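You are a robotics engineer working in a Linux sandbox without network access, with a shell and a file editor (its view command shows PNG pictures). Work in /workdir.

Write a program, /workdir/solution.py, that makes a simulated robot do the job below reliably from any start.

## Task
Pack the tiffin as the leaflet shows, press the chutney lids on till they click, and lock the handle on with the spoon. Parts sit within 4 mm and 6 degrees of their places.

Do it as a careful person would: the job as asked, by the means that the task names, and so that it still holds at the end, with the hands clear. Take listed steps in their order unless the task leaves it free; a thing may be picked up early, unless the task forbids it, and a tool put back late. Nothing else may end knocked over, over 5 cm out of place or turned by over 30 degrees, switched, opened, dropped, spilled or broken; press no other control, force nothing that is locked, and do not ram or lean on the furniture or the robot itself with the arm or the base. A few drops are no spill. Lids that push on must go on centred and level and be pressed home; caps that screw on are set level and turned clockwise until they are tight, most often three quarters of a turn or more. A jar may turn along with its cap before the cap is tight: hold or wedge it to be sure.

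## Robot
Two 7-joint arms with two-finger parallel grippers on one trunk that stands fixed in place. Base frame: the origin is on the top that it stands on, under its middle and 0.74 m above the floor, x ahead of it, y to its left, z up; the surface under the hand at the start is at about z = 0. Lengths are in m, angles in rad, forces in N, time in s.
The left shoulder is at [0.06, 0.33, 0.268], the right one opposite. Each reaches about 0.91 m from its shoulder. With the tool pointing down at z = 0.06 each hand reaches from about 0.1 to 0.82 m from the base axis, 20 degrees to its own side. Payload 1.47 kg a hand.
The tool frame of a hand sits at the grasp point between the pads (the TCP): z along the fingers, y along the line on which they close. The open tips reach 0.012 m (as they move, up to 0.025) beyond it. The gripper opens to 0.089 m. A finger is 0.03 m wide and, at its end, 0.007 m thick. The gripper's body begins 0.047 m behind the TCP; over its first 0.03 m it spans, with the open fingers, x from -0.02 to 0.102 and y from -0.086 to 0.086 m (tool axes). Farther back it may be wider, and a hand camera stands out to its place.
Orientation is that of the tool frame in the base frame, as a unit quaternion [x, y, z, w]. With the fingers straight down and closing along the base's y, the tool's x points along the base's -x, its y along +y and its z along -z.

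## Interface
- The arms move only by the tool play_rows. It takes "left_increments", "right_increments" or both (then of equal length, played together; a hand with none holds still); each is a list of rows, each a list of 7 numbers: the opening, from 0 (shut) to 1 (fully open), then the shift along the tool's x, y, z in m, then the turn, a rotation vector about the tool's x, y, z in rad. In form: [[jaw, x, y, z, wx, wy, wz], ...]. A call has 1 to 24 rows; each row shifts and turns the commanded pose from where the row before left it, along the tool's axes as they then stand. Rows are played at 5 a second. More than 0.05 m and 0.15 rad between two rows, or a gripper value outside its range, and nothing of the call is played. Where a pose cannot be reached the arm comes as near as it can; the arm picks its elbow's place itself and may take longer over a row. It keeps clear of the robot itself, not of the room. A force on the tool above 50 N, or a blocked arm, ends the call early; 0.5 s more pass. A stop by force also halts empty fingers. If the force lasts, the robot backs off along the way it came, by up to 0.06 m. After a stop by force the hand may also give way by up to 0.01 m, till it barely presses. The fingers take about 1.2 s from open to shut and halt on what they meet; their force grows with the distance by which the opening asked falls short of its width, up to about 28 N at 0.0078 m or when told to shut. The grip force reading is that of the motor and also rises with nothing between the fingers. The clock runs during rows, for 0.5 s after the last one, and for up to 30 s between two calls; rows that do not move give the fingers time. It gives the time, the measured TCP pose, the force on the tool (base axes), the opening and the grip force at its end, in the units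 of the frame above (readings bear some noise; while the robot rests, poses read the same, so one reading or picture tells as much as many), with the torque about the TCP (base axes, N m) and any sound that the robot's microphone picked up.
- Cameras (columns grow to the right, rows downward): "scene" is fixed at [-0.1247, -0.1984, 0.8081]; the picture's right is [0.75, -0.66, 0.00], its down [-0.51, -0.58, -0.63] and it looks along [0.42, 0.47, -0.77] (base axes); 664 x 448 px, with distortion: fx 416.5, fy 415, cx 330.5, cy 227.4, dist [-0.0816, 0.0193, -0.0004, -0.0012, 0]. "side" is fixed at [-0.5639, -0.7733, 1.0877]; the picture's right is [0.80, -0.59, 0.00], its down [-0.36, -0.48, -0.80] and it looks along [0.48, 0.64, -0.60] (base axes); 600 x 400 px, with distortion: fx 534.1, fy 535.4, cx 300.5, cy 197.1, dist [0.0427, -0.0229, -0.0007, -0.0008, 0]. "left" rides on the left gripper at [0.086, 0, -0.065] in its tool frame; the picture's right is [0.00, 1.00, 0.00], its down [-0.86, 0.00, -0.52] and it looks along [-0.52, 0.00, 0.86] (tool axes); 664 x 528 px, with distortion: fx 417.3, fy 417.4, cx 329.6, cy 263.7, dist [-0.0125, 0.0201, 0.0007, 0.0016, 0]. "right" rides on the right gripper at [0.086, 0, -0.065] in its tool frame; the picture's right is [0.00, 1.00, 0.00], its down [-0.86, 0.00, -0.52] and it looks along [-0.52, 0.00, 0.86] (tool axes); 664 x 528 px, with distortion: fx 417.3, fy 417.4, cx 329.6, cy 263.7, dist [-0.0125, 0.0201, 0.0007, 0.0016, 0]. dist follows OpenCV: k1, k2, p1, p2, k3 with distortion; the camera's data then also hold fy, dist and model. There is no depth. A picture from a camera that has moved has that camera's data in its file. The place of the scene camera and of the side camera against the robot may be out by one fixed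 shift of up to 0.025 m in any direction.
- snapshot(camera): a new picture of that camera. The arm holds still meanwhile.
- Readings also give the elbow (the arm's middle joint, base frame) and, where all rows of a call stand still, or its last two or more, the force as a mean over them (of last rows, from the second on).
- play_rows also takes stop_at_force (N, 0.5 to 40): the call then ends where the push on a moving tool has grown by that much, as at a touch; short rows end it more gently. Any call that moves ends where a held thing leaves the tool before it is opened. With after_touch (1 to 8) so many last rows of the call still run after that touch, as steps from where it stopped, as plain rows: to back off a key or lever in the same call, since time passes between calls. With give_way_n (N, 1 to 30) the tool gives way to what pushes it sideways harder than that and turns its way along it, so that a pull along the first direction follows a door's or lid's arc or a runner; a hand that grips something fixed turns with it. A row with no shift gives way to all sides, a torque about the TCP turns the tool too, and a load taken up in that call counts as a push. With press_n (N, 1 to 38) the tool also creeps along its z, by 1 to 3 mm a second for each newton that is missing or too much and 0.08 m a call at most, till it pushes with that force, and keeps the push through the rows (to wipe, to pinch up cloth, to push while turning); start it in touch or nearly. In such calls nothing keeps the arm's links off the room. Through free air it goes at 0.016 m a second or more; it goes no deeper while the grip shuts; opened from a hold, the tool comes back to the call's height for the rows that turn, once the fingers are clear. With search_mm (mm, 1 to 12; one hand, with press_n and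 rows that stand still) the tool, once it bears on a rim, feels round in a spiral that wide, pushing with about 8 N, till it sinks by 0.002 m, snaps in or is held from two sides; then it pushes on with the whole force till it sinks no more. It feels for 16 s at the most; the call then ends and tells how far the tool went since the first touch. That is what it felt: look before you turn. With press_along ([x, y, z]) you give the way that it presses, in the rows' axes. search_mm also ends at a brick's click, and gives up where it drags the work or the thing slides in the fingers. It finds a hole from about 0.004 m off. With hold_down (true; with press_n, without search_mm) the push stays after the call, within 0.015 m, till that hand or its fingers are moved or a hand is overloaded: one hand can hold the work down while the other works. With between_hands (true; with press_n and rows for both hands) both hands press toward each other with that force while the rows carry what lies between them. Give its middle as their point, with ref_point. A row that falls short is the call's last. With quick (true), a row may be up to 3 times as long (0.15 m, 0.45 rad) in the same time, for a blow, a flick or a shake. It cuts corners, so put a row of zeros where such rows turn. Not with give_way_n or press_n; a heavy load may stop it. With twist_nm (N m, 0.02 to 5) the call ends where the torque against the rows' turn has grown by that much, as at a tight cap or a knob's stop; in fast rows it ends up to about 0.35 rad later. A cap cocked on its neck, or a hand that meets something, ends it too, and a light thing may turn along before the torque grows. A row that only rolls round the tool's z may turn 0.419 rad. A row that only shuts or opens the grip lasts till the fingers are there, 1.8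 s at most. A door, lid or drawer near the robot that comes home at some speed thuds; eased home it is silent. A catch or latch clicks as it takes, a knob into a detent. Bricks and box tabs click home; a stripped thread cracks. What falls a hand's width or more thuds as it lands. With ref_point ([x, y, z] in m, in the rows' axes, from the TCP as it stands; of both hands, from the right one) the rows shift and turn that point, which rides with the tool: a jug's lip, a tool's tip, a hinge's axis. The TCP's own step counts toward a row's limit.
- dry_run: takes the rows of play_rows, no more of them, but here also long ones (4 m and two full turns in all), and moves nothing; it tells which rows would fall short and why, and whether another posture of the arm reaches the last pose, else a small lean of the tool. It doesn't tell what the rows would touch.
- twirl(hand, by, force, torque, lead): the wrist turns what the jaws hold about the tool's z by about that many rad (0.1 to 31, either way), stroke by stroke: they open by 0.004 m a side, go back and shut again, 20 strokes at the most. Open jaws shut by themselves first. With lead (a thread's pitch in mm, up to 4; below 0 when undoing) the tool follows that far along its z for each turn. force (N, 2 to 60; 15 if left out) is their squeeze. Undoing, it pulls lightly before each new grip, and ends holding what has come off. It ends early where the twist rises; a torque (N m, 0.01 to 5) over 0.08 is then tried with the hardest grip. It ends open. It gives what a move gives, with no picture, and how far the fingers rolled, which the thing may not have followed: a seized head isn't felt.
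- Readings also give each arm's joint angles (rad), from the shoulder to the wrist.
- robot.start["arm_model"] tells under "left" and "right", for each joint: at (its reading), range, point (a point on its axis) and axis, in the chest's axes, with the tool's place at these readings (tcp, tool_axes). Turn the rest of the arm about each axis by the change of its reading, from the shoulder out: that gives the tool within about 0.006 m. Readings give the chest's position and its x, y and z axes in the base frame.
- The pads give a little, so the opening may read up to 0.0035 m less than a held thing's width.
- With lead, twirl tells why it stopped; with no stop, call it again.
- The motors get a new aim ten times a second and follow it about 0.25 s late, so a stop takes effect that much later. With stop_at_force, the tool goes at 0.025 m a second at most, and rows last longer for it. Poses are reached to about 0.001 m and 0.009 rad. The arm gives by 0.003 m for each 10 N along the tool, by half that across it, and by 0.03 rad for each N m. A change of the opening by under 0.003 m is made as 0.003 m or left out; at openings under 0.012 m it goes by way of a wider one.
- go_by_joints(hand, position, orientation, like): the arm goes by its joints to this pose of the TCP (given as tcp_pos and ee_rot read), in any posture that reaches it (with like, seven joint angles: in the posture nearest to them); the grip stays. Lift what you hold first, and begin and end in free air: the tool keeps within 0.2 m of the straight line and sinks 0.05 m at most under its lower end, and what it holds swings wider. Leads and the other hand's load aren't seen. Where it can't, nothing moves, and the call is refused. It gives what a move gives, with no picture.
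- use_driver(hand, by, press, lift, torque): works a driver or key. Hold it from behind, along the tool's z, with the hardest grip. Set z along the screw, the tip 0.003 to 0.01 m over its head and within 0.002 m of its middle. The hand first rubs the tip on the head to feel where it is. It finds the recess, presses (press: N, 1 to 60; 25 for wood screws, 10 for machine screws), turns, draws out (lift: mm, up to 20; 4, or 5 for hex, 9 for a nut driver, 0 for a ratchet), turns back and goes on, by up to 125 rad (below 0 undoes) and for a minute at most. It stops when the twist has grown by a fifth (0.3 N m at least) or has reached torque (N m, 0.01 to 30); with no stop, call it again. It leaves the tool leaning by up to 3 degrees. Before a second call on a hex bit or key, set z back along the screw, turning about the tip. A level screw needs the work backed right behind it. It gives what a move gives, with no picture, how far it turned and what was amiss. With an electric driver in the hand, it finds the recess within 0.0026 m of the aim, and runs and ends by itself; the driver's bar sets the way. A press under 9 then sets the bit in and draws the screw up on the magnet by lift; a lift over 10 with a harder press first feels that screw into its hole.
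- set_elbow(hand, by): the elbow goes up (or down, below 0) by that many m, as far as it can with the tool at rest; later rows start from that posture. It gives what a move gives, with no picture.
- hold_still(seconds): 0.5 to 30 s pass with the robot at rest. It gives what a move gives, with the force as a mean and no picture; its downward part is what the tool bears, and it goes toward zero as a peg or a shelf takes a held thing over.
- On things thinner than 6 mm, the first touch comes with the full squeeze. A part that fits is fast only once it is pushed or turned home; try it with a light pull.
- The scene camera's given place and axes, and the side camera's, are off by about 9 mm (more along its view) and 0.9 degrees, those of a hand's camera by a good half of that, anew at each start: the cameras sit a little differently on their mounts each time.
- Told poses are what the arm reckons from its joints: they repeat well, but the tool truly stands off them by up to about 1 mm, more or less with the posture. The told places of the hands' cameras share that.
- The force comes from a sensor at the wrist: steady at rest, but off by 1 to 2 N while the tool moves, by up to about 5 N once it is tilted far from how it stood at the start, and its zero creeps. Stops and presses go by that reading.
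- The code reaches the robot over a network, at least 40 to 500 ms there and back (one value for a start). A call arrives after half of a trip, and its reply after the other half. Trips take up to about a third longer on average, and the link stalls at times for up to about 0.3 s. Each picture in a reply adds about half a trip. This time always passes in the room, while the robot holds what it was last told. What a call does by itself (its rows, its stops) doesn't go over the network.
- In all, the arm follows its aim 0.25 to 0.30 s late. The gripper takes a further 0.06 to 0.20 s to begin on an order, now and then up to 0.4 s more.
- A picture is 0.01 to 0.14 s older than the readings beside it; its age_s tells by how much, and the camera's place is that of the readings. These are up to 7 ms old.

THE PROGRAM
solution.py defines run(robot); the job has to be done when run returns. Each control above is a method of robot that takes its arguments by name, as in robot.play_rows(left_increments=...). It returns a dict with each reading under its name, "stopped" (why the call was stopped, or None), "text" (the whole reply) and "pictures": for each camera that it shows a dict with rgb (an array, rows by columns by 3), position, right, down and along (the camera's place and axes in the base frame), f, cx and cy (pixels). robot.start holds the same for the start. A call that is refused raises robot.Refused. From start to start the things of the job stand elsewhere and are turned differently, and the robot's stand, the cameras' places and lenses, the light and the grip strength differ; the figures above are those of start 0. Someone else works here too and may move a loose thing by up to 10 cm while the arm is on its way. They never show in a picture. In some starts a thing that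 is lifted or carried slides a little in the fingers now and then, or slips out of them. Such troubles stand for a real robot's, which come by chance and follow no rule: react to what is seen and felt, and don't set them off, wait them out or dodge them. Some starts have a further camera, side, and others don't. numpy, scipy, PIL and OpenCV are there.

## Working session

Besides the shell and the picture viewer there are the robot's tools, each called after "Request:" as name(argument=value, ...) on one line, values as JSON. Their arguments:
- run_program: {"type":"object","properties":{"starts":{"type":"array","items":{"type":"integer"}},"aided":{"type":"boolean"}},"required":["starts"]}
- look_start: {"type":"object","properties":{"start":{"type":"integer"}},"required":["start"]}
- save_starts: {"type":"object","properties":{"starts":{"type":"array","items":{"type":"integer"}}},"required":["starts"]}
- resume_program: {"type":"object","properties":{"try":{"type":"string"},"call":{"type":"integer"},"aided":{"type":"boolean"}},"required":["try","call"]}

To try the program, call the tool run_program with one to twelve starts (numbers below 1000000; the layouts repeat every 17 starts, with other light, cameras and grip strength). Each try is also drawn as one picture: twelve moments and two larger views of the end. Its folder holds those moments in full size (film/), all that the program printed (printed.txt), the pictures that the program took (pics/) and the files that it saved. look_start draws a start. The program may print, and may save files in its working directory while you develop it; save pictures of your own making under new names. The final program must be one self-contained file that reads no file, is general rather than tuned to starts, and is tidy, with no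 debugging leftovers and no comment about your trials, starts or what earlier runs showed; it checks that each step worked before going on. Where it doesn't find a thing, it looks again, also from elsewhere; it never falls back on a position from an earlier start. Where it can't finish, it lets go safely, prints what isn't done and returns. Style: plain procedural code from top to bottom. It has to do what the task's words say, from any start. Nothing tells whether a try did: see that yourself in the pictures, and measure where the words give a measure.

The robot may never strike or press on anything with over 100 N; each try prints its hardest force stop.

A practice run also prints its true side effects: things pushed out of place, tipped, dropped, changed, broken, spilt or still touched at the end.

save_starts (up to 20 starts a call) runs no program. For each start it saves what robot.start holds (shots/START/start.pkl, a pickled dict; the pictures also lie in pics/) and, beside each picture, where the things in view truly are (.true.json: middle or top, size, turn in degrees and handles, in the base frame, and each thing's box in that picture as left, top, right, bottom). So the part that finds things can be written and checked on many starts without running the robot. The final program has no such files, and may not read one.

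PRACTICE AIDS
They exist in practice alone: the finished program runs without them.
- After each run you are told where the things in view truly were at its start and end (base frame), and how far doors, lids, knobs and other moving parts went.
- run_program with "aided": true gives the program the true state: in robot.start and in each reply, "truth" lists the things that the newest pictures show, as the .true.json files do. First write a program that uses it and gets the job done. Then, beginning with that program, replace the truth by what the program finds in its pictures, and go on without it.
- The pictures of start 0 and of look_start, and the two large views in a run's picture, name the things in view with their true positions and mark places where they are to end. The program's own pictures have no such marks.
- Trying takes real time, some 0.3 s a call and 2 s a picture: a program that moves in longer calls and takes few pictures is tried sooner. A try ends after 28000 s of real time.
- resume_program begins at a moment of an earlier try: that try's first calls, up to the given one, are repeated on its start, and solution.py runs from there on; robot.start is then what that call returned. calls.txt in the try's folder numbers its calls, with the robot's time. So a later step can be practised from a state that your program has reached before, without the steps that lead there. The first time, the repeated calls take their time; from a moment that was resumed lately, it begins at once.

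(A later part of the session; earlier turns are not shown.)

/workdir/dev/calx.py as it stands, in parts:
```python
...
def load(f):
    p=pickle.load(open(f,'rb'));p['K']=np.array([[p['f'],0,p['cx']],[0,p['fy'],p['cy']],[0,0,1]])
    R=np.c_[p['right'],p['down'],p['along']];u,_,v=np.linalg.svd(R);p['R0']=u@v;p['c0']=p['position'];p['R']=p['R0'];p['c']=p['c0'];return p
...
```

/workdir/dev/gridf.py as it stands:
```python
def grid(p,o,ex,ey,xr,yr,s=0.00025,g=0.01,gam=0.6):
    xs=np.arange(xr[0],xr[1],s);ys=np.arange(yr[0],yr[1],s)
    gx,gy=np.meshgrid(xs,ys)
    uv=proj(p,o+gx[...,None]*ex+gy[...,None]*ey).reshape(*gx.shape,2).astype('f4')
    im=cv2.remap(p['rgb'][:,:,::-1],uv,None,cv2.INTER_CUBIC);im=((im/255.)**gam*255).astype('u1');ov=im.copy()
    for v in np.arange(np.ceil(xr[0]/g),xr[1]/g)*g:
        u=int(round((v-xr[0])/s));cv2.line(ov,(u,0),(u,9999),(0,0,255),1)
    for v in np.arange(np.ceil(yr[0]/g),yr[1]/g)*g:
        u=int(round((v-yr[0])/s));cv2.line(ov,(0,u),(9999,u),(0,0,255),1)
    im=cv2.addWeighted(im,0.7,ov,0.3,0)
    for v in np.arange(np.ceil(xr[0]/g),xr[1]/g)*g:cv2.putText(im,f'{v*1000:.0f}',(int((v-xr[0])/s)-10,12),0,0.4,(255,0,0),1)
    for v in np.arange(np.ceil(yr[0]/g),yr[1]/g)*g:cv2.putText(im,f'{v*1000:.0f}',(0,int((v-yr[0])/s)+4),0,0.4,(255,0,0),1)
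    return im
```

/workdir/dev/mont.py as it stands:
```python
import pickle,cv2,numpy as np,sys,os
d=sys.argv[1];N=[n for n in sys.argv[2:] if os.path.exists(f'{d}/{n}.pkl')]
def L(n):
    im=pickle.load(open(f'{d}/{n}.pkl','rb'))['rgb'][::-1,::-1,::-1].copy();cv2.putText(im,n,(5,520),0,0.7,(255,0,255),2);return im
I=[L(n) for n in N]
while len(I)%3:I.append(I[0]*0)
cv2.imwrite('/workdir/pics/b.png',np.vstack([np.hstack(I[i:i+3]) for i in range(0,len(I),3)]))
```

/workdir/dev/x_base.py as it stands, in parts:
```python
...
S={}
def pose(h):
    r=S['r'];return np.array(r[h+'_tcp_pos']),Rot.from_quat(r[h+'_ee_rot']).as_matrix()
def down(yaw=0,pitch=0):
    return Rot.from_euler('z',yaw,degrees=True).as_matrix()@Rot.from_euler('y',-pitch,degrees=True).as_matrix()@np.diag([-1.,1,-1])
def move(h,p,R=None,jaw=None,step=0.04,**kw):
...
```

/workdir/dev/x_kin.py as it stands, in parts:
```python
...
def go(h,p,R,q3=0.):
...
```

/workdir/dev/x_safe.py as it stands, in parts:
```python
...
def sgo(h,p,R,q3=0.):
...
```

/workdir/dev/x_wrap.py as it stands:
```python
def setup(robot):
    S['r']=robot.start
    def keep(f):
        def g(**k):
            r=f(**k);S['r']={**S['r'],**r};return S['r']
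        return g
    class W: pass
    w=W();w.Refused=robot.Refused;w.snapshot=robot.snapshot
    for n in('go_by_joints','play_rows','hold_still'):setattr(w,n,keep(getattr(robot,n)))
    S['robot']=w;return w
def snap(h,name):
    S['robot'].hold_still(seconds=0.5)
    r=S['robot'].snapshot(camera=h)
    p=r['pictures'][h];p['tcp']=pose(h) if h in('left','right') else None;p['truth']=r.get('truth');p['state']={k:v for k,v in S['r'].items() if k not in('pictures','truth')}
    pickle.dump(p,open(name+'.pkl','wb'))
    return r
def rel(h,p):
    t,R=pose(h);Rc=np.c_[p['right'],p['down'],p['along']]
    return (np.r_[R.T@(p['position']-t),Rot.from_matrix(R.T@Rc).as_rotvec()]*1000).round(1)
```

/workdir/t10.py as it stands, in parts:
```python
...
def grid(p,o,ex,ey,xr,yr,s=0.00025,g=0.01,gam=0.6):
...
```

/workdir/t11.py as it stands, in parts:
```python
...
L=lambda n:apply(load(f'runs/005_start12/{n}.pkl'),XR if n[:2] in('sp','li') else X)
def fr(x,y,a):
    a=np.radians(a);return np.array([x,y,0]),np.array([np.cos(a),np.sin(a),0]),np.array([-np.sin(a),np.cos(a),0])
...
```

View /workdir/pics/a.png

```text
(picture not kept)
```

View /workdir/pics/b.png

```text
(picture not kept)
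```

```bash
cd /workdir; cat > t12.py <<'E'
from t11 import *
o,ex,ey=fr(.509,-.081,-90)
a=grid(L('sp1'),o+0.0185*Z,ex,ey,(-0.1,0.1),(-0.025,0.025),0.0001,0.005,1)
b=grid(L('sp2'),o-0.0045*ey,ex,-Z,(-0.1,0.1),(-0.032,0.004),0.0001,0.005,1)
o,ex,ey=fr(.585,-.149,-90)
c=grid(L('lid0'),o,ex,-Z,(-0.05,0.05),(-0.035,0.02),0.0001,0.005,1)
o,ex,ey=fr(.433,.331,-85)
d=grid(L('cov1'),o-0.068*ex,ey,-Z,(-0.05,0.05),(-0.05,0.005),0.0001,0.005,1)
cv2.imwrite('pics/a.png',np.vstack([a[:,:1990],b[:,:1990],np.hstack([c[:540],d[:540]])[:,:1990]]))
E
python3 t12.py
```

```text
(no output)
```

View /workdir/pics/a.png

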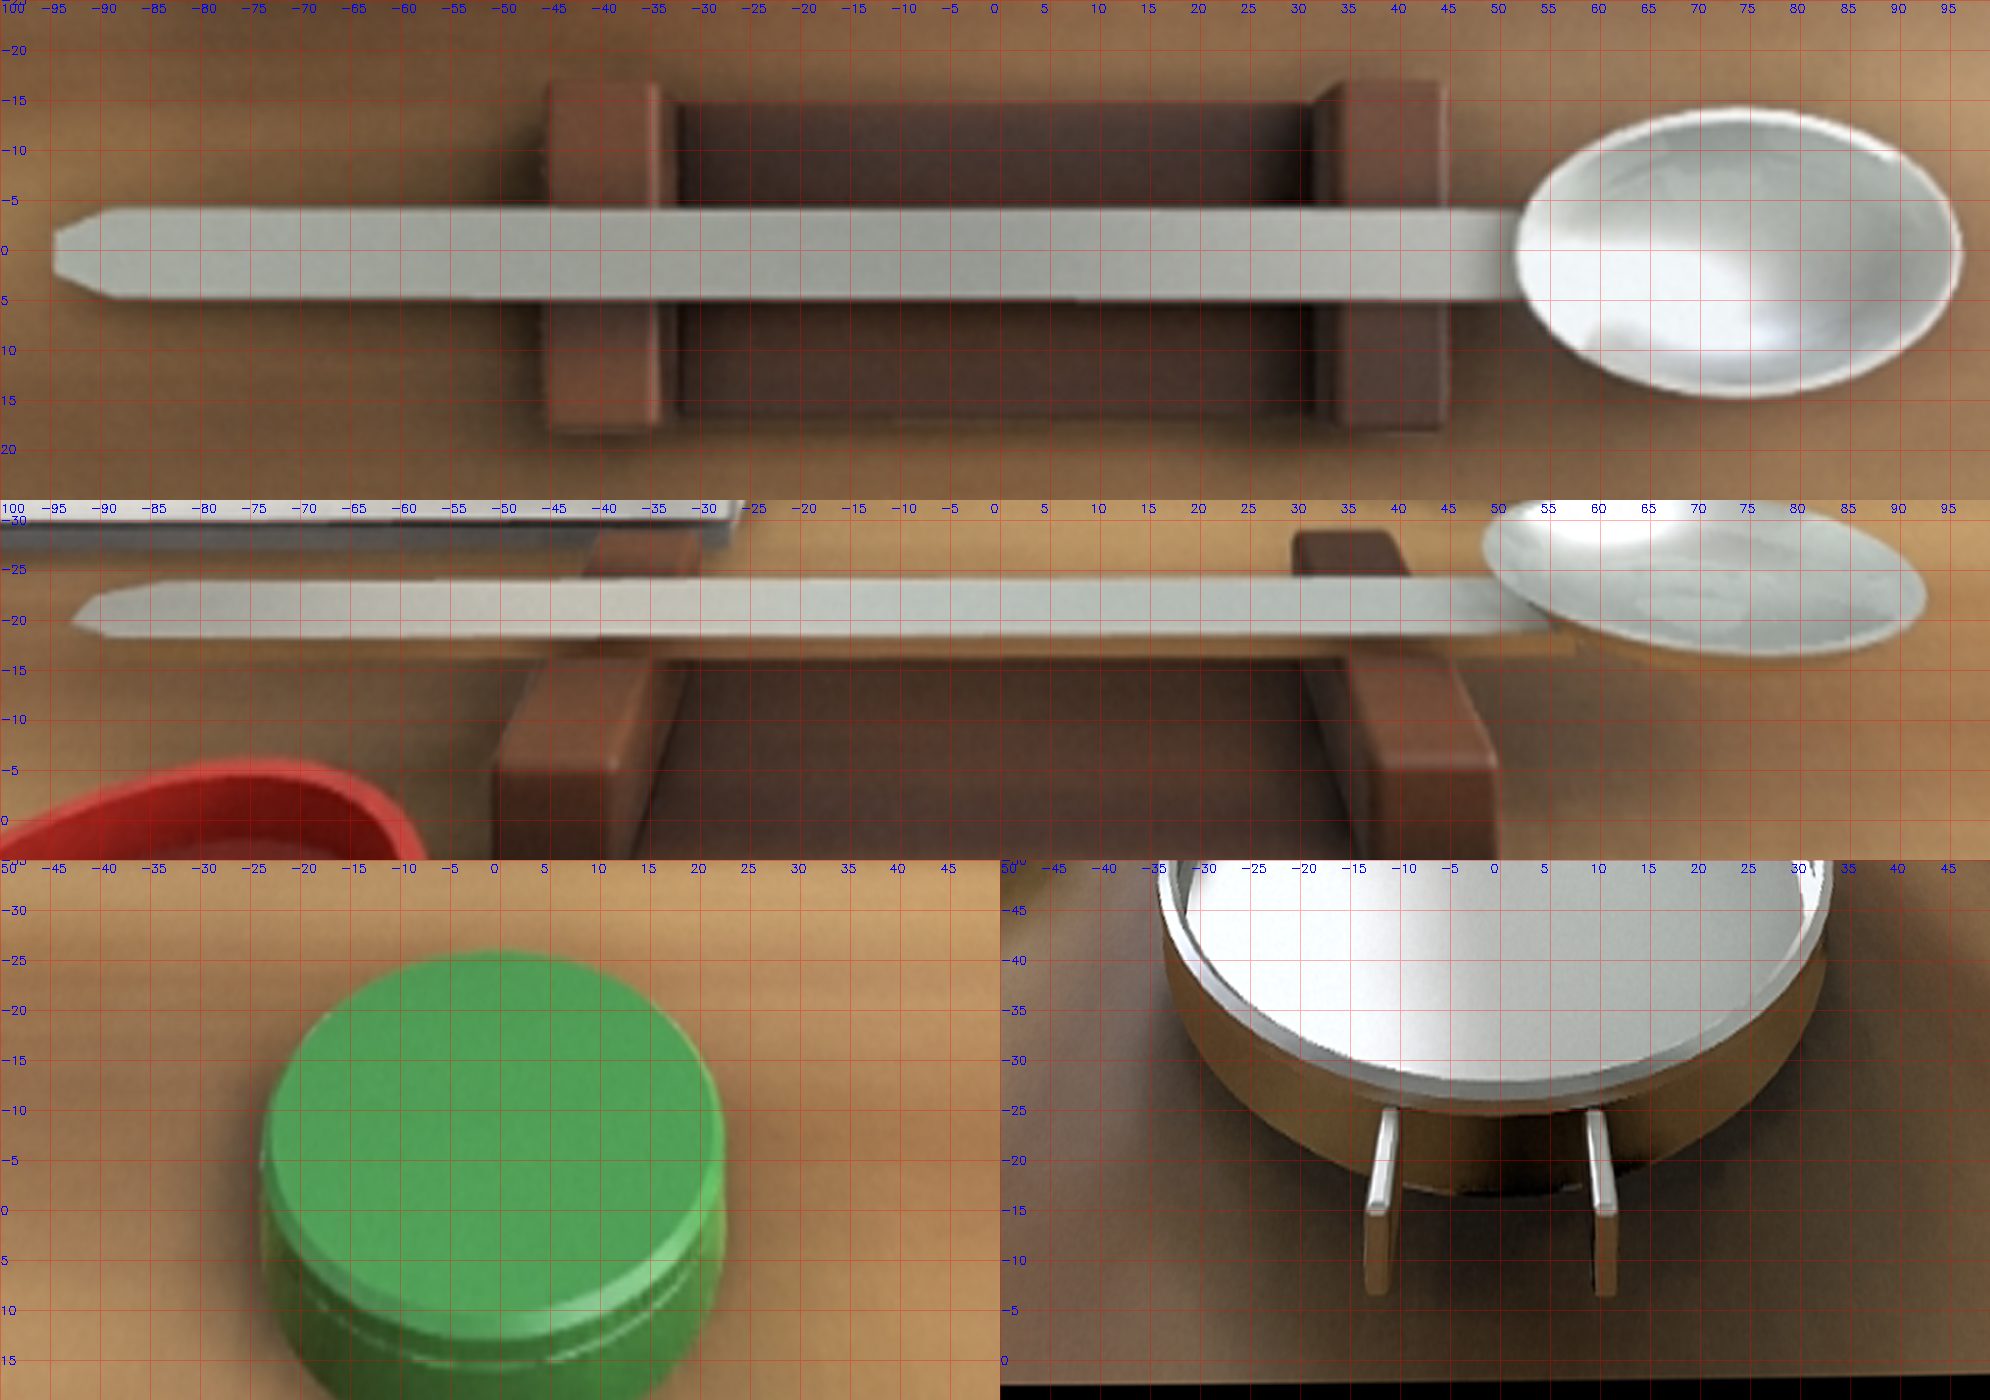

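```bash
cd /workdir; cat dev/x_base.py dev/x_kin.py dev/x_safe.py dev/x_wrap.py | sed "s/    print('go',h.*//" > dev/x_all.py; cat dev/x_all.py > solution.py; cat >> solution.py <<'E'
def jaw(h,w):
    S[h+'jaw']=w/0.0888
    S['robot'].play_rows(**{h+'_increments':[[w/0.0888,0,0,0,0,0,0]]});r=S['robot'].hold_still(seconds=0.5)
    return w,r[h+'_grip_width'],r[h+'_grasp_force'],r[h+'_ft_force']
def tr(h,n,name):
    r=snap(h,name);print('  ',[(o['centre'],o['size'],o['yaw'],o['tilt'],o['foot_top_z']) for o in r['truth'] if n in o['name']],S['r'][h+'_ft_force'],S['r'][h+'_torque'],S['r'][h+'_grip_width'])
def over(h,p,R,w):
    go(h,pose(h)[0]*[1,1,0]+[0,0,0.26],pose(h)[1]);go(h,[p[0],p[1],0.26],R);jaw(h,w);move(h,np.array(p)+[0,0,0.04],R);move(h,p,R,step=0.005,stop_at_force=6)
def up(h,d=0.05):move(h,pose(h)[0]+[0,0,d],step=0.01)
def run(robot):
    robot=setup(robot)
    h='right'
    sgo('left',[0.4,0.4,0.35],down(-60))
    over(h,[0.279,-0.121,0.034],down(135),0.05)
    for w in np.arange(0.035,0.0309,-0.0005):
        print('laddu',jaw(h,w));
        if S['r']['right_grasp_force']>4:break
        jaw(h,0.04)
    up(h);tr(h,'laddu','laddu');up(h,-0.05);jaw(h,0.05)
    over(h,[0.323,-0.006,0.033],down(172),0.045)
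    for w in np.arange(0.030,0.0259,-0.0005):
        print('roll',jaw(h,w));
        if S['r']['right_grasp_force']>4:break
        jaw(h,0.035)
    up(h);tr(h,'roll','roll');up(h,-0.05);jaw(h,0.045)
    over(h,[0.455,-0.023,0.036],down(135),0.055)
    for w in np.arange(0.041,0.0359,-0.001):
        jaw(h,0.046);print('pot',jaw(h,w))
    up(h);tr(h,'tomato','pot');up(h,-0.05);jaw(h,0.055)
    R=down(90,12)
    over(h,np.array([0.509,-0.153,0.021])-R[:,2]*0.016,R,0.045)
    print('spoon',jaw(h,0.018));tr(h,'spoon','spoon0');up(h);tr(h,'spoon','spoon1');robot.hold_still(seconds=20);tr(h,'spoon','spoon2');up(h,-0.05);jaw(h,0.045)
    up(h,0.2);sgo(h,[0.4,-0.3,0.3],down(90))
    h='left'
    a=np.radians(-75);ey=np.array([-np.sin(a),np.cos(a),0])
    over(h,np.array([0.287,0.542,0.053])+0.0575*ey,down(-75),0.025)
    print('tin',jaw(h,0));tr(h,'two','tin0');up(h);tr(h,'two','tin1');robot.hold_still(seconds=20);tr(h,'two','tin2');up(h,-0.05);jaw(h,0.025);up(h,0.1)
    a=np.radians(-85);ey=np.array([-np.sin(a),np.cos(a),0])
    over(h,np.array([0.433,0.331,0.034])+0.0575*ey,down(-85),0.025)
    print('cover',jaw(h,0));tr(h,'cover','cov0');up(h);tr(h,'cover','cov1');robot.hold_still(seconds=20);tr(h,'cover','cov2');up(h,-0.05);jaw(h,0.025);up(h,0.1)
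    over(h,[0.464,0.109,0.056],down(-90),0.035)
    print('handle',jaw(h,0));tr(h,'handle','han0');up(h);tr(h,'handle','han1');up(h,-0.05);jaw(h,0.035);up(h,0.1)
E
```

```text
(no output)
```

Request:
run_program(starts=[12], aided=true)

```text
start 12: the program ran to its end; ended at 355 s after 211 calls; force stops 0; side effects: none; picture: runs/007_start12/film.png
truly, at the start (base frame, m): tiffin carrier middle [0.304, 0.165, 0.09], turned -91.0 degrees; two-part tiffin tin middle [0.207, 0.36, 0.025], turned 78.0 degrees; two-part tiffin tin middle [0.287, 0.542, 0.025], turned -75.0 degrees; four-part tiffin tin middle [0.492, 0.499, 0.025], turned 89.0 degrees; shallow tiffin cover middle [0.433, 0.331, 0.009], turned -85.0 degrees; carrying handle middle [0.464, 0.109, 0.025], turned 0.0 degrees; locking spoon middle [0.509, -0.081, 0.019], turned -90.0 degrees; cheela roll middle [0.323, -0.006, 0.015], turned -8.0 degrees; cheela roll middle [0.316, -0.066, 0.015], turned -3.0 degrees; laddu middle [0.279, -0.121, 0.019], turned 84.0 degrees; laddu middle [0.272, -0.183, 0.019], turned 154.0 degrees; laddu middle [0.341, -0.128, 0.019], turned -136.0 degrees; laddu middle [0.334, -0.19, 0.019], turned -66.0 degrees; mint chutney pot middle [0.323, 0.299, 0.014], turned -83.0 degrees; tomato chutney pot middle [0.455, -0.023, 0.014], turned 4.0 degrees; chutney pot lid middle [0.585, -0.149, 0.005], turned -102.0 degrees
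truly, at the end (base frame, m): tiffin carrier middle [0.304, 0.165, 0.09], turned -91.0 degrees; two-part tiffin tin middle [0.207, 0.36, 0.025], turned 78.0 degrees; two-part tiffin tin middle [0.286, 0.542, 0.025], turned -76.0 degrees; four-part tiffin tin middle [0.492, 0.499, 0.025], turned 89.0 degrees; shallow tiffin cover middle [0.423, 0.33, 0.009], turned -85.0 degrees; carrying handle middle [0.464, 0.109, 0.025], turned 0.0 degrees; locking spoon middle [0.51, -0.08, 0.019], turned -91.0 degrees; cheela roll middle [0.323, -0.007, 0.015], turned -8.0 degrees; cheela roll middle [0.316, -0.066, 0.015], turned -3.0 degrees; laddu middle [0.275, -0.12, 0.018], turned 90.0 degrees; laddu middle [0.273, -0.192, 0.018], turned 158.0 degrees; laddu middle [0.349, -0.131, 0.018], turned -132.0 degrees; laddu middle [0.334, -0.19, 0.019], turned -66.0 degrees; mint chutney pot middle [0.323, 0.299, 0.014], turned -83.0 degrees; tomato chutney pot middle [0.457, 0.036, 0.014], turned 1.0 degrees; chutney pot lid middle [0.585, -0.149, 0.005], turned -102.0 degrees
.0])
roll (np.float64(0.026499999999999996), 0.0264, 0.5, [0.0, 0.1, -0.1])
roll (np.float64(0.025999999999999995), 0.026, 0.5, [-0.1, 0.1, -0.3])
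   [([0.323, -0.007, 0.015], [0.084, 0.028, 0.022], -8.0, 0, [0.004, 0.026]), ([0.316, -0.066, 0.015], [0.084, 0.028, 0.022], -3.0, 0, [0.004, 0.026])] [0.0, 0.2, -0.1] [-0.04, 0.01, 0.0] 0.0348
pot (np.float64(0.041), 0.0408, 0.1, [-0.2, 0.1, 0.0])
pot (np.float64(0.04), 0.04, 0.1, [0.0, -0.1, -0.2])
pot (np.float64(0.039), 0.0388, 0.0, [0.1, -0.1, 0.0])
pot (np.float64(0.038), 0.038, 0.0, [-0.2, -0.1, -0.1])
pot (np.float64(0.037), 0.0368, 0.1, [-0.1, 0.0, -0.3])
pot (np.float64(0.036), 0.036, 0.1, [-0.3, -0.1, -0.1])
   [([0.457, 0.036, 0.014], [0.04, 0.04, 0.028], 1.0, 0, [0.0, 0.028])] [-0.3, 0.1, -0.3] [-0.03, -0.05, -0.01] 0.036
spoon (0.018, 0.0276, 22.6, [-0.5, 0.4, -0.4])
   [([0.509, -0.081, 0.019], [0.188, 0.028, 0.006], -91.0, 0, [0.016, 0.023])] [-0.6, 0.5, -0.3] [-0.06, -0.08, -0.01] 0.0276
   [([0.51, -0.081, 0.069], [0.188, 0.028, 0.006], -91.0, 0, [0.065, 0.072])] [-0.4, 0.4, -0.8] [-0.05, -0.04, 0.0] 0.0276
   [([0.51, -0.081, 0.068], [0.188, 0.028, 0.006], -91.0, 1, [0.064, 0.072])] [-0.2, 0.3, -0.8] [-0.04, -0.01, -0.01] 0.0276
tin (0, 0.0044, 26.2, [0.0, 0.3, 0.2])
   [([0.207, 0.36, 0.025], [0.136, 0.12, 0.05], 78.0, 0, [0.0, 0.05]), ([0.286, 0.542, 0.025], [0.136, 0.12, 0.05], -76.0, 0, [0.0, 0.05])] [0.0, -0.1, 0.2] [-0.01, 0.03, 0.02] 0.0044
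   [([0.207, 0.36, 0.025], [0.136, 0.12, 0.05], 78.0, 0, [0.0, 0.05]), ([0.286, 0.542, 0.075], [0.136, 0.12, 0.05], -76.0, 0, [0.05, 0.1])] [0.1, 0.2, -1.1] [-0.02, -0.03, -0.01] 0.0044
   [([0.207, 0.36, 0.025], [0.136, 0.12, 0.05], 78.0, 0, [0.0, 0.05]), ([0.286, 0.542, 0.075], [0.136, 0.12, 0.05], -76.0, 0, [0.05, 0.1])] [-0.2, 0.3, -1.0] [-0.03, -0.08, -0.01] 0.0044
cover (0, 0.0044, 25.9, [-0.1, 0.2, 0.0])
   [([0.433, 0.331, 0.009], [0.136, 0.12, 0.018], -85.0, 0, [0.0, 0.018])] [-0.2, 0.2, -0.2] [-0.01, -0.05, -0.02] 0.0044
   [([0.433, 0.331, 0.059], [0.136, 0.12, 0.018], -85.0, 0, [0.05, 0.068])] [-0.2, 0.0, -0.7] [0.01, -0.06, -0.02] 0.0044
   [([0.433, 0.331, 0.059], [0.136, 0.12, 0.018], -85.0, 1, [0.049, 0.068])] [-0.1, 0.3, -0.7] [-0.03, -0.05, -0.01] 0.0044
handle (0, 0.0136, 27.8, [0.0, 0.4, 0.0])
   [([0.464, 0.109, 0.025], [0.152, 0.082, 0.049], 0.0, 0, [0.0, 0.049])] [0.0, 0.3, -0.2] [-0.04, -0.03, -0.01] 0.0136
   [([0.464, 0.109, 0.075], [0.152, 0.082, 0.049], 0.0, 0, [0.05, 0.099])] [0.1, 0.1, -0.6] [-0.01, 0.01, -0.02] 0.0136
```

```bash
cd /workdir; head -32 runs/007*/printed.txt | cut -c1-420; python3 dev/mont.py runs/007_start12 laddu roll pot spoon0 spoon2 tin2 cov0 cov2 han1
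```

```text
laddu (np.float64(0.035), 0.0348, 0.1, [0.0, -0.3, 0.0])
laddu (np.float64(0.0345), 0.0348, 0.0, [0.2, -0.2, 0.0])
laddu (np.float64(0.034), 0.034, 0.0, [0.2, -0.1, 0.0])
laddu (np.float64(0.0335), 0.034, 0.1, [-0.2, -0.2, 0.0])
laddu (np.float64(0.033), 0.0328, 0.0, [-0.2, -0.2, 0.0])
laddu (np.float64(0.0325), 0.0328, 0.2, [-0.1, -0.1, -0.1])
laddu (np.float64(0.032), 0.032, 0.0, [0.0, -0.1, 0.2])
laddu (np.float64(0.0315), 0.0316, 1.4, [-0.2, 0.1, 0.1])
laddu (np.float64(0.031), 0.0316, 0.1, [0.0, 0.1, 0.0])
   [([0.275, -0.12, 0.018], [0.033, 0.033, 0.031], 90.0, 35, [-0.007, 0.043]), ([0.272, -0.183, 0.019], [0.033, 0.033, 0.031], 154.0, 0, [0.004, 0.035]), ([0.341, -0.128, 0.019], [0.033, 0.033, 0.031], -136.0, 0, [0.004, 0.035]), ([0.334, -0.19, 0.019], [0.033, 0.033, 0.031], -66.0, 0, [0.004, 0.035])] [-0.2, 0.0, -0.3] [0.0, -0.02, 0.0] 0.0396
roll (np.float64(0.03), 0.0296, 0.0, [0.0, 0.2, -0.2])
roll (np.float64(0.0295), 0.0296, 0.1, [-0.2, 0.0, -0.2])
roll (np.float64(0.028999999999999998), 0.0288, 0.0, [-0.2, 0.1, -0.1])
roll (np.float64(0.028499999999999998), 0.0288, 0.0, [-0.1, -0.1, -0.1])
roll (np.float64(0.027999999999999997), 0.028, 0.5, [-0.1, -0.1, 0.0])
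roll (np.float64(0.027499999999999997), 0.028, 0.1, [-0.2, 0.0, 0.1])
roll (np.float64(0.026999999999999996), 0.0272, 0.3, [0.0, 0.2, 0.0])
roll (np.float64(0.026499999999999996), 0.0264, 0.5, [0.0, 0.1, -0.1])
roll (np.float64(0.025999999999999995), 0.026, 0.5, [-0.1, 0.1, -0.3])
   [([0.323, -0.007, 0.015], [0.084, 0.028, 0.022], -8.0, 0, [0.004, 0.026]), ([0.316, -0.066, 0.015], [0.084, 0.028, 0.022], -3.0, 0, [0.004, 0.026])] [0.0, 0.2, -0.1] [-0.04, 0.01, 0.0] 0.0348
pot (np.float64(0.041), 0.0408, 0.1, [-0.2, 0.1, 0.0])
pot (np.float64(0.04), 0.04, 0.1, [0.0, -0.1, -0.2])
pot (np.float64(0.039), 0.0388, 0.0, [0.1, -0.1, 0.0])
pot (np.float64(0.038), 0.038, 0.0, [-0.2, -0.1, -0.1])
pot (np.float64(0.037), 0.0368, 0.1, [-0.1, 0.0, -0.3])
pot (np.float64(0.036), 0.036, 0.1, [-0.3, -0.1, -0.1])
   [([0.457, 0.036, 0.014], [0.04, 0.04, 0.028], 1.0, 0, [0.0, 0.028])] [-0.3, 0.1, -0.3] [-0.03, -0.05, -0.01] 0.036
spoon (0.018, 0.0276, 22.6, [-0.5, 0.4, -0.4])
   [([0.509, -0.081, 0.019], [0.188, 0.028, 0.006], -91.0, 0, [0.016, 0.023])] [-0.6, 0.5, -0.3] [-0.06, -0.08, -0.01] 0.0276
   [([0.51, -0.081, 0.069], [0.188, 0.028, 0.006], -91.0, 0, [0.065, 0.072])] [-0.4, 0.4, -0.8] [-0.05, -0.04, 0.0] 0.0276
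   [([0.51, -0.081, 0.068], [0.188, 0.028, 0.006], -91.0, 1, [0.064, 0.072])] [-0.2, 0.3, -0.8] [-0.04, -0.01, -0.01] 0.0276
tin (0, 0.0044, 26.2, [0.0, 0.3, 0.2])
```

View /workdir/pics/b.png

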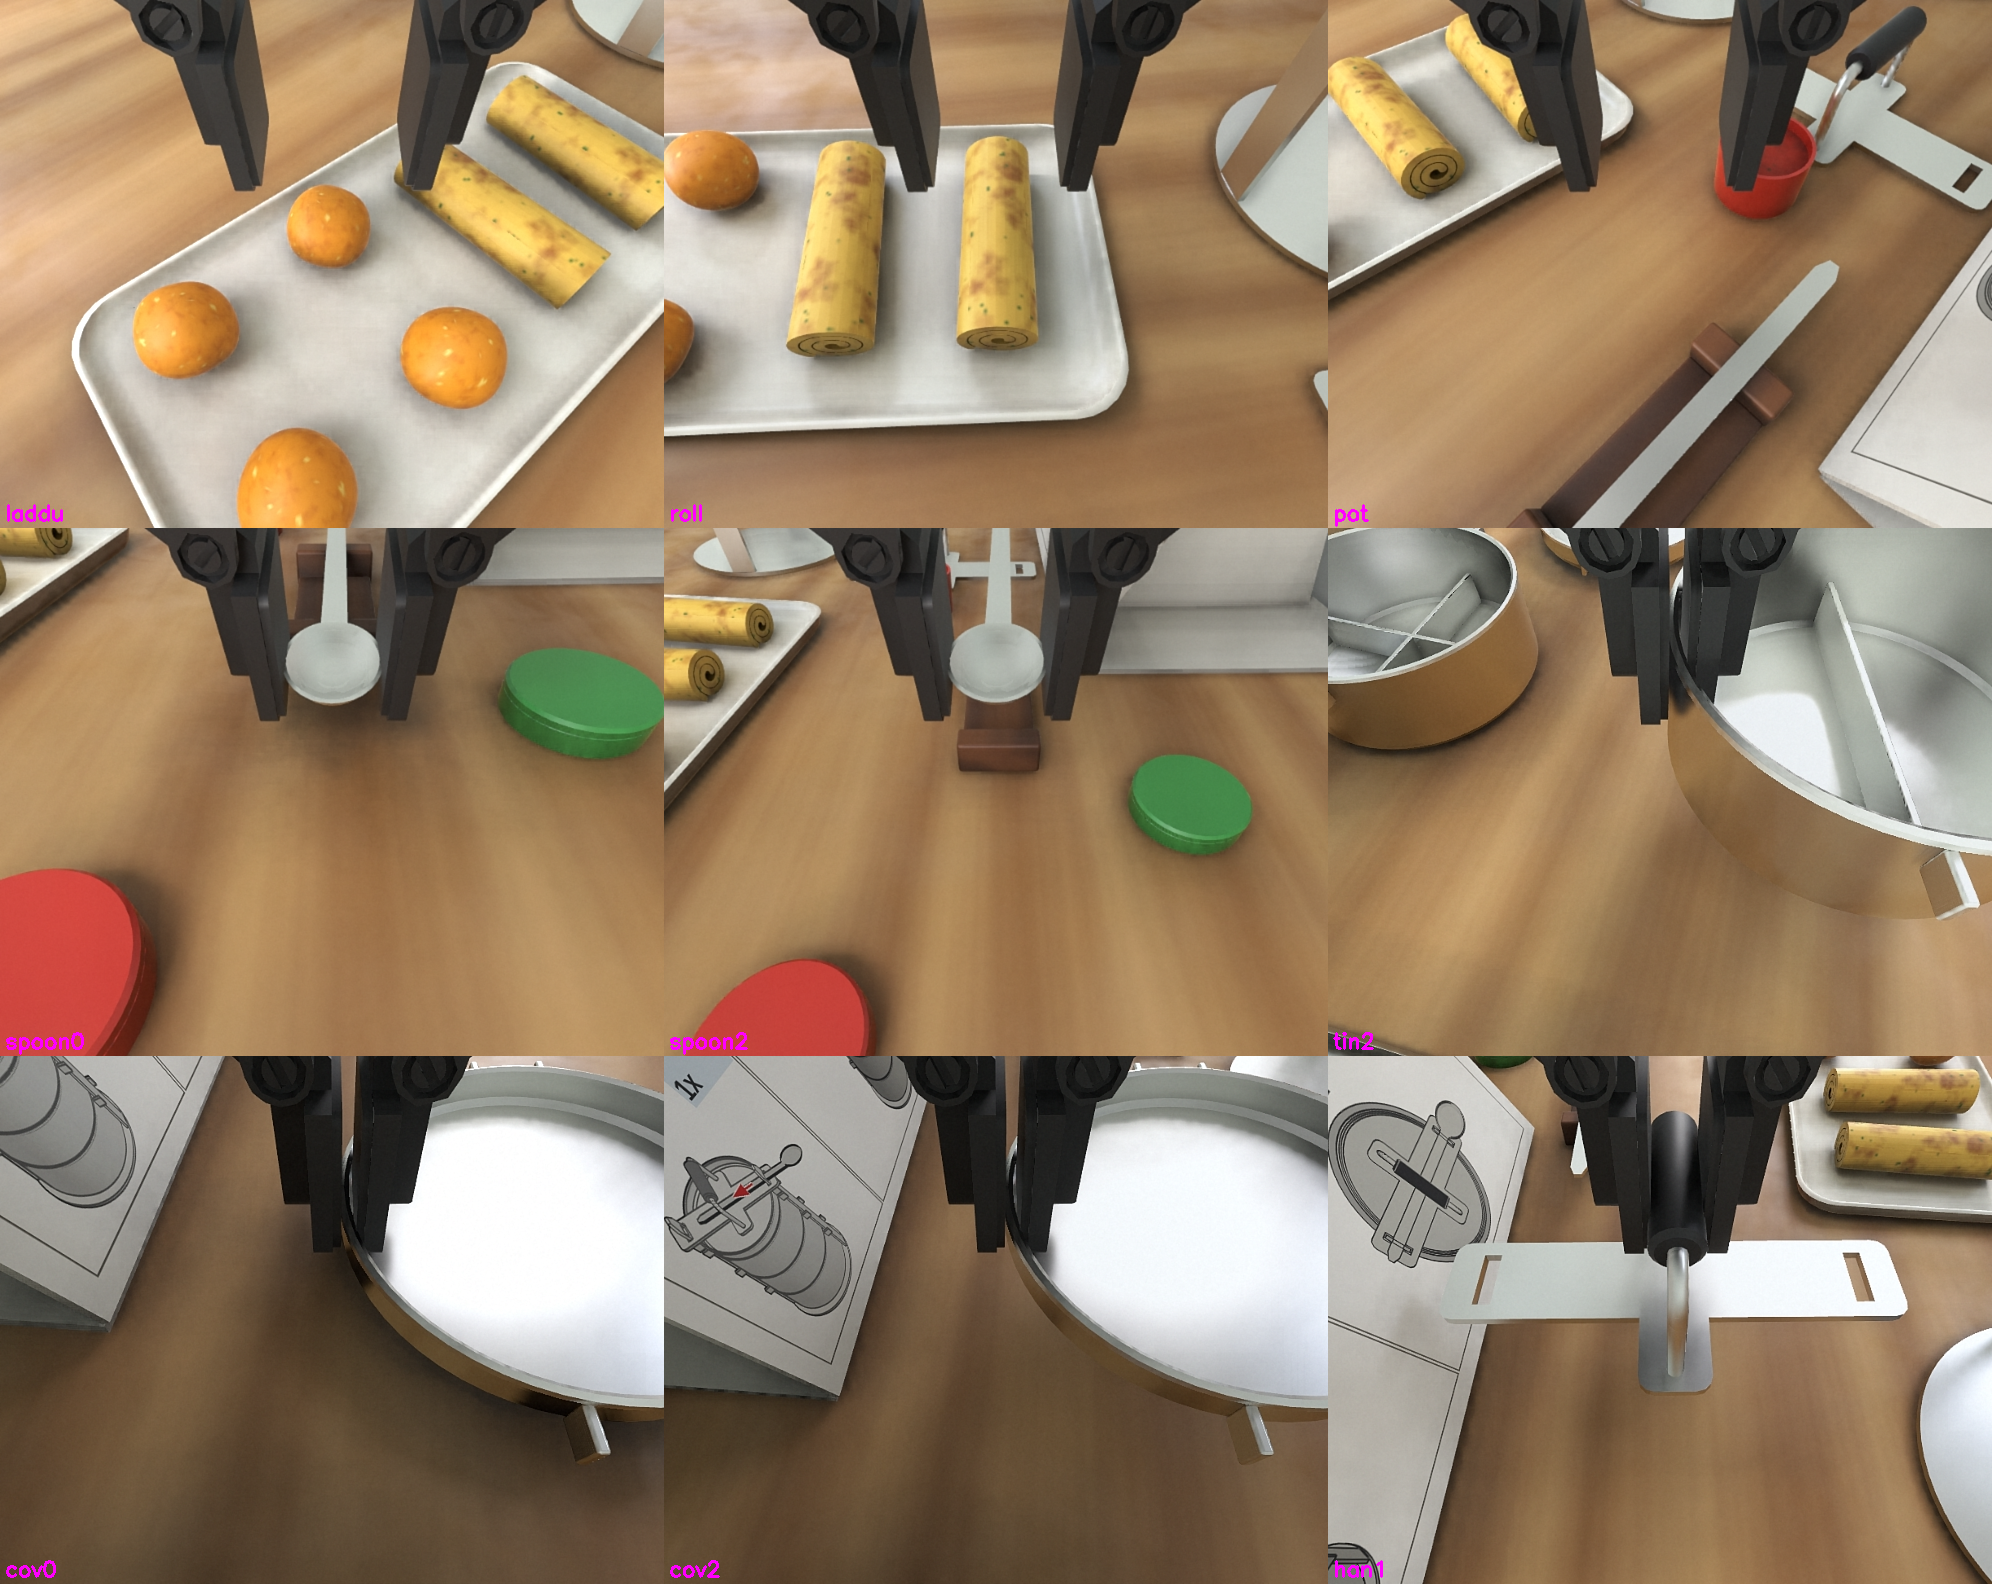

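```bash
cd /workdir; python3 - <<'E'
import pickle
for n in 'laddu roll pot spoon0 spoon2 tin0 cov0 cov1 han1'.split():
    p=pickle.load(open(f'runs/007_start12/{n}.pkl','rb'))
    print(n,p['state']['time_s'],[(o['centre'],o['tilt']) for o in p['truth'] if o['name']=='laddu'],p['tcp'][0])
E
sed -n '1,/^def run/p' solution.py > dev/x_all2.py; cp dev/x_all2.py solution.py; cat >> solution.py <<'E'
    robot=setup(robot)
    h='right'
    def T(n):
        return [(o['centre'],o['yaw'],o['tilt'],{k:v for k,v in o.items() if k not in('centre','yaw','tilt','box','name','foot_top_z')}) for o in S['r']['truth'] if n in o['name']]
    def L(): robot.hold_still(seconds=2);print('  ',S['r']['time_s'],[(a[0],a[2]) for a in T('laddu')])
    sgo('left',[0.4,0.4,0.35],down(-60))
    L();robot.hold_still(seconds=30);L()
    over(h,[0.279,-0.121,0.034],down(135),0.05);L()
    for w in (0.034,0.031,0.028):print('laddu',jaw(h,w))
    up(h);L();snap(h,'laddu');up(h,-0.05);jaw(h,0.05);L();L();L();up(h);L();robot.hold_still(seconds=30);L()
    over(h,[0.323,-0.006,0.033],down(172),0.045)
    for w in (0.030,0.027,0.024):print('roll',jaw(h,w))
    up(h);print(T('roll'));snap(h,'roll');up(h,-0.05);jaw(h,0.045);L()
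    over(h,[0.316,-0.066,0.033],down(177),0.045)
    for w in (0.028,0.025,0.022,0.019,0.016,0.0):print('roll',jaw(h,w))
    up(h);print(T('roll'));snap(h,'roll2');up(h,-0.05);jaw(h,0.045);up(h);snap(h,'roll3');print(T('roll'))
    c=T('laddu')[3][0]
    over(h,[c[0],c[1],0.034],down(135),0.05);L()
    for w in (0.032,0.029,0.026,0.023,0.020,0.0):print('laddu',jaw(h,w))
    up(h);L();snap(h,'laddu2');up(h,-0.05);jaw(h,0.05);up(h);snap(h,'laddu3');print(T('laddu'))
    c=T('lid')[0][0]
    over(h,[c[0],c[1],0.0265],down(0),0.06);print(T('lid'))
    for w in (0.047,0.044,0.041,0.038):print('lid',jaw(h,w))
    up(h);snap(h,'lid')
    c=T('tomato')[0][0]
    move(h,[c[0],c[1],0.1],down(0));c=T('tomato')[0][0];move(h,[c[0],c[1],0.1],down(0));go(h,[c[0],c[1],0.062],down(0));snap(h,'lid2')
    for i in range(20):
        r=robot.play_rows(right_increments=[[S['rightjaw'],0,0,0.0012,0,0,0]]);print(r['right_tcp_pos'],r['right_ft_force'],r['right_grip_width'],T('lid')[0][0],[l for l in r['text'].split('\n') if not l.startswith(('left_','right_','chest','time'))])
        if r['right_ft_force'][2]>28:break
    up(h,0.003);jaw(h,0.06);up(h);snap(h,'lid3');print(T('lid'),T('tomato'))
    sgo('left',[0.4,0.45,0.35],down(-60))
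    sgo(h,[0.4,-0.3,0.3],down(0));h='left'
    c=T('mint')[0][0]
    over(h,[c[0],c[1],0.036],down(-90),0.055)
    for w in (0.042,0.039,0.036,0.033):print('pot',jaw(h,w))
    up(h);snap(h,'pot');up(h,-0.05);jaw(h,0.055);up(h)
E
```

```text
laddu 67.6 [([0.275, -0.12, 0.018], 35), ([0.272, -0.183, 0.019], 0), ([0.341, -0.128, 0.019], 0), ([0.334, -0.19, 0.019], 0)] [ 0.2799 -0.1207  0.0846]
roll 130.1 [([0.275, -0.12, 0.018], 35), ([0.273, -0.192, 0.018], 35), ([0.349, -0.131, 0.018], 35), ([0.334, -0.19, 0.019], 0)] [ 0.3227 -0.0063  0.0822]
pot 179.2 [([0.275, -0.12, 0.018], 35), ([0.273, -0.192, 0.018], 35), ([0.349, -0.131, 0.018], 35), ([0.334, -0.19, 0.019], 0)] [ 0.4544 -0.0232  0.0863]
spoon0 198.6 [([0.275, -0.12, 0.018], 35), ([0.273, -0.192, 0.018], 35), ([0.349, -0.131, 0.018], 35), ([0.334, -0.19, 0.019], 0)] [ 0.5084 -0.1563  0.0373]
spoon2 224.2 [([0.275, -0.12, 0.018], 35), ([0.273, -0.192, 0.018], 35), ([0.349, -0.131, 0.018], 35), ([0.334, -0.19, 0.019], 0)] [ 0.5085 -0.1566  0.0868]
tin0 249.8 [([0.275, -0.12, 0.018], 35), ([0.273, -0.192, 0.018], 35), ([0.349, -0.131, 0.018], 35), ([0.334, -0.19, 0.019], 0)] [0.3419 0.5568 0.0528]
cov0 296.4 [([0.275, -0.12, 0.018], 35), ([0.273, -0.192, 0.018], 35), ([0.349, -0.131, 0.018], 35), ([0.334, -0.19, 0.019], 0)] [0.4909 0.3359 0.0335]
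cov1 299.7 [([0.275, -0.12, 0.018], 35), ([0.273, -0.192, 0.018], 35), ([0.349, -0.131, 0.018], 35), ([0.334, -0.19, 0.019], 0)] [0.4902 0.3359 0.0832]
han1 346.9 [([0.275, -0.12, 0.018], 35), ([0.273, -0.192, 0.018], 35), ([0.349, -0.131, 0.018], 35), ([0.334, -0.19, 0.019], 0)] [0.4635 0.1084 0.1062]
```

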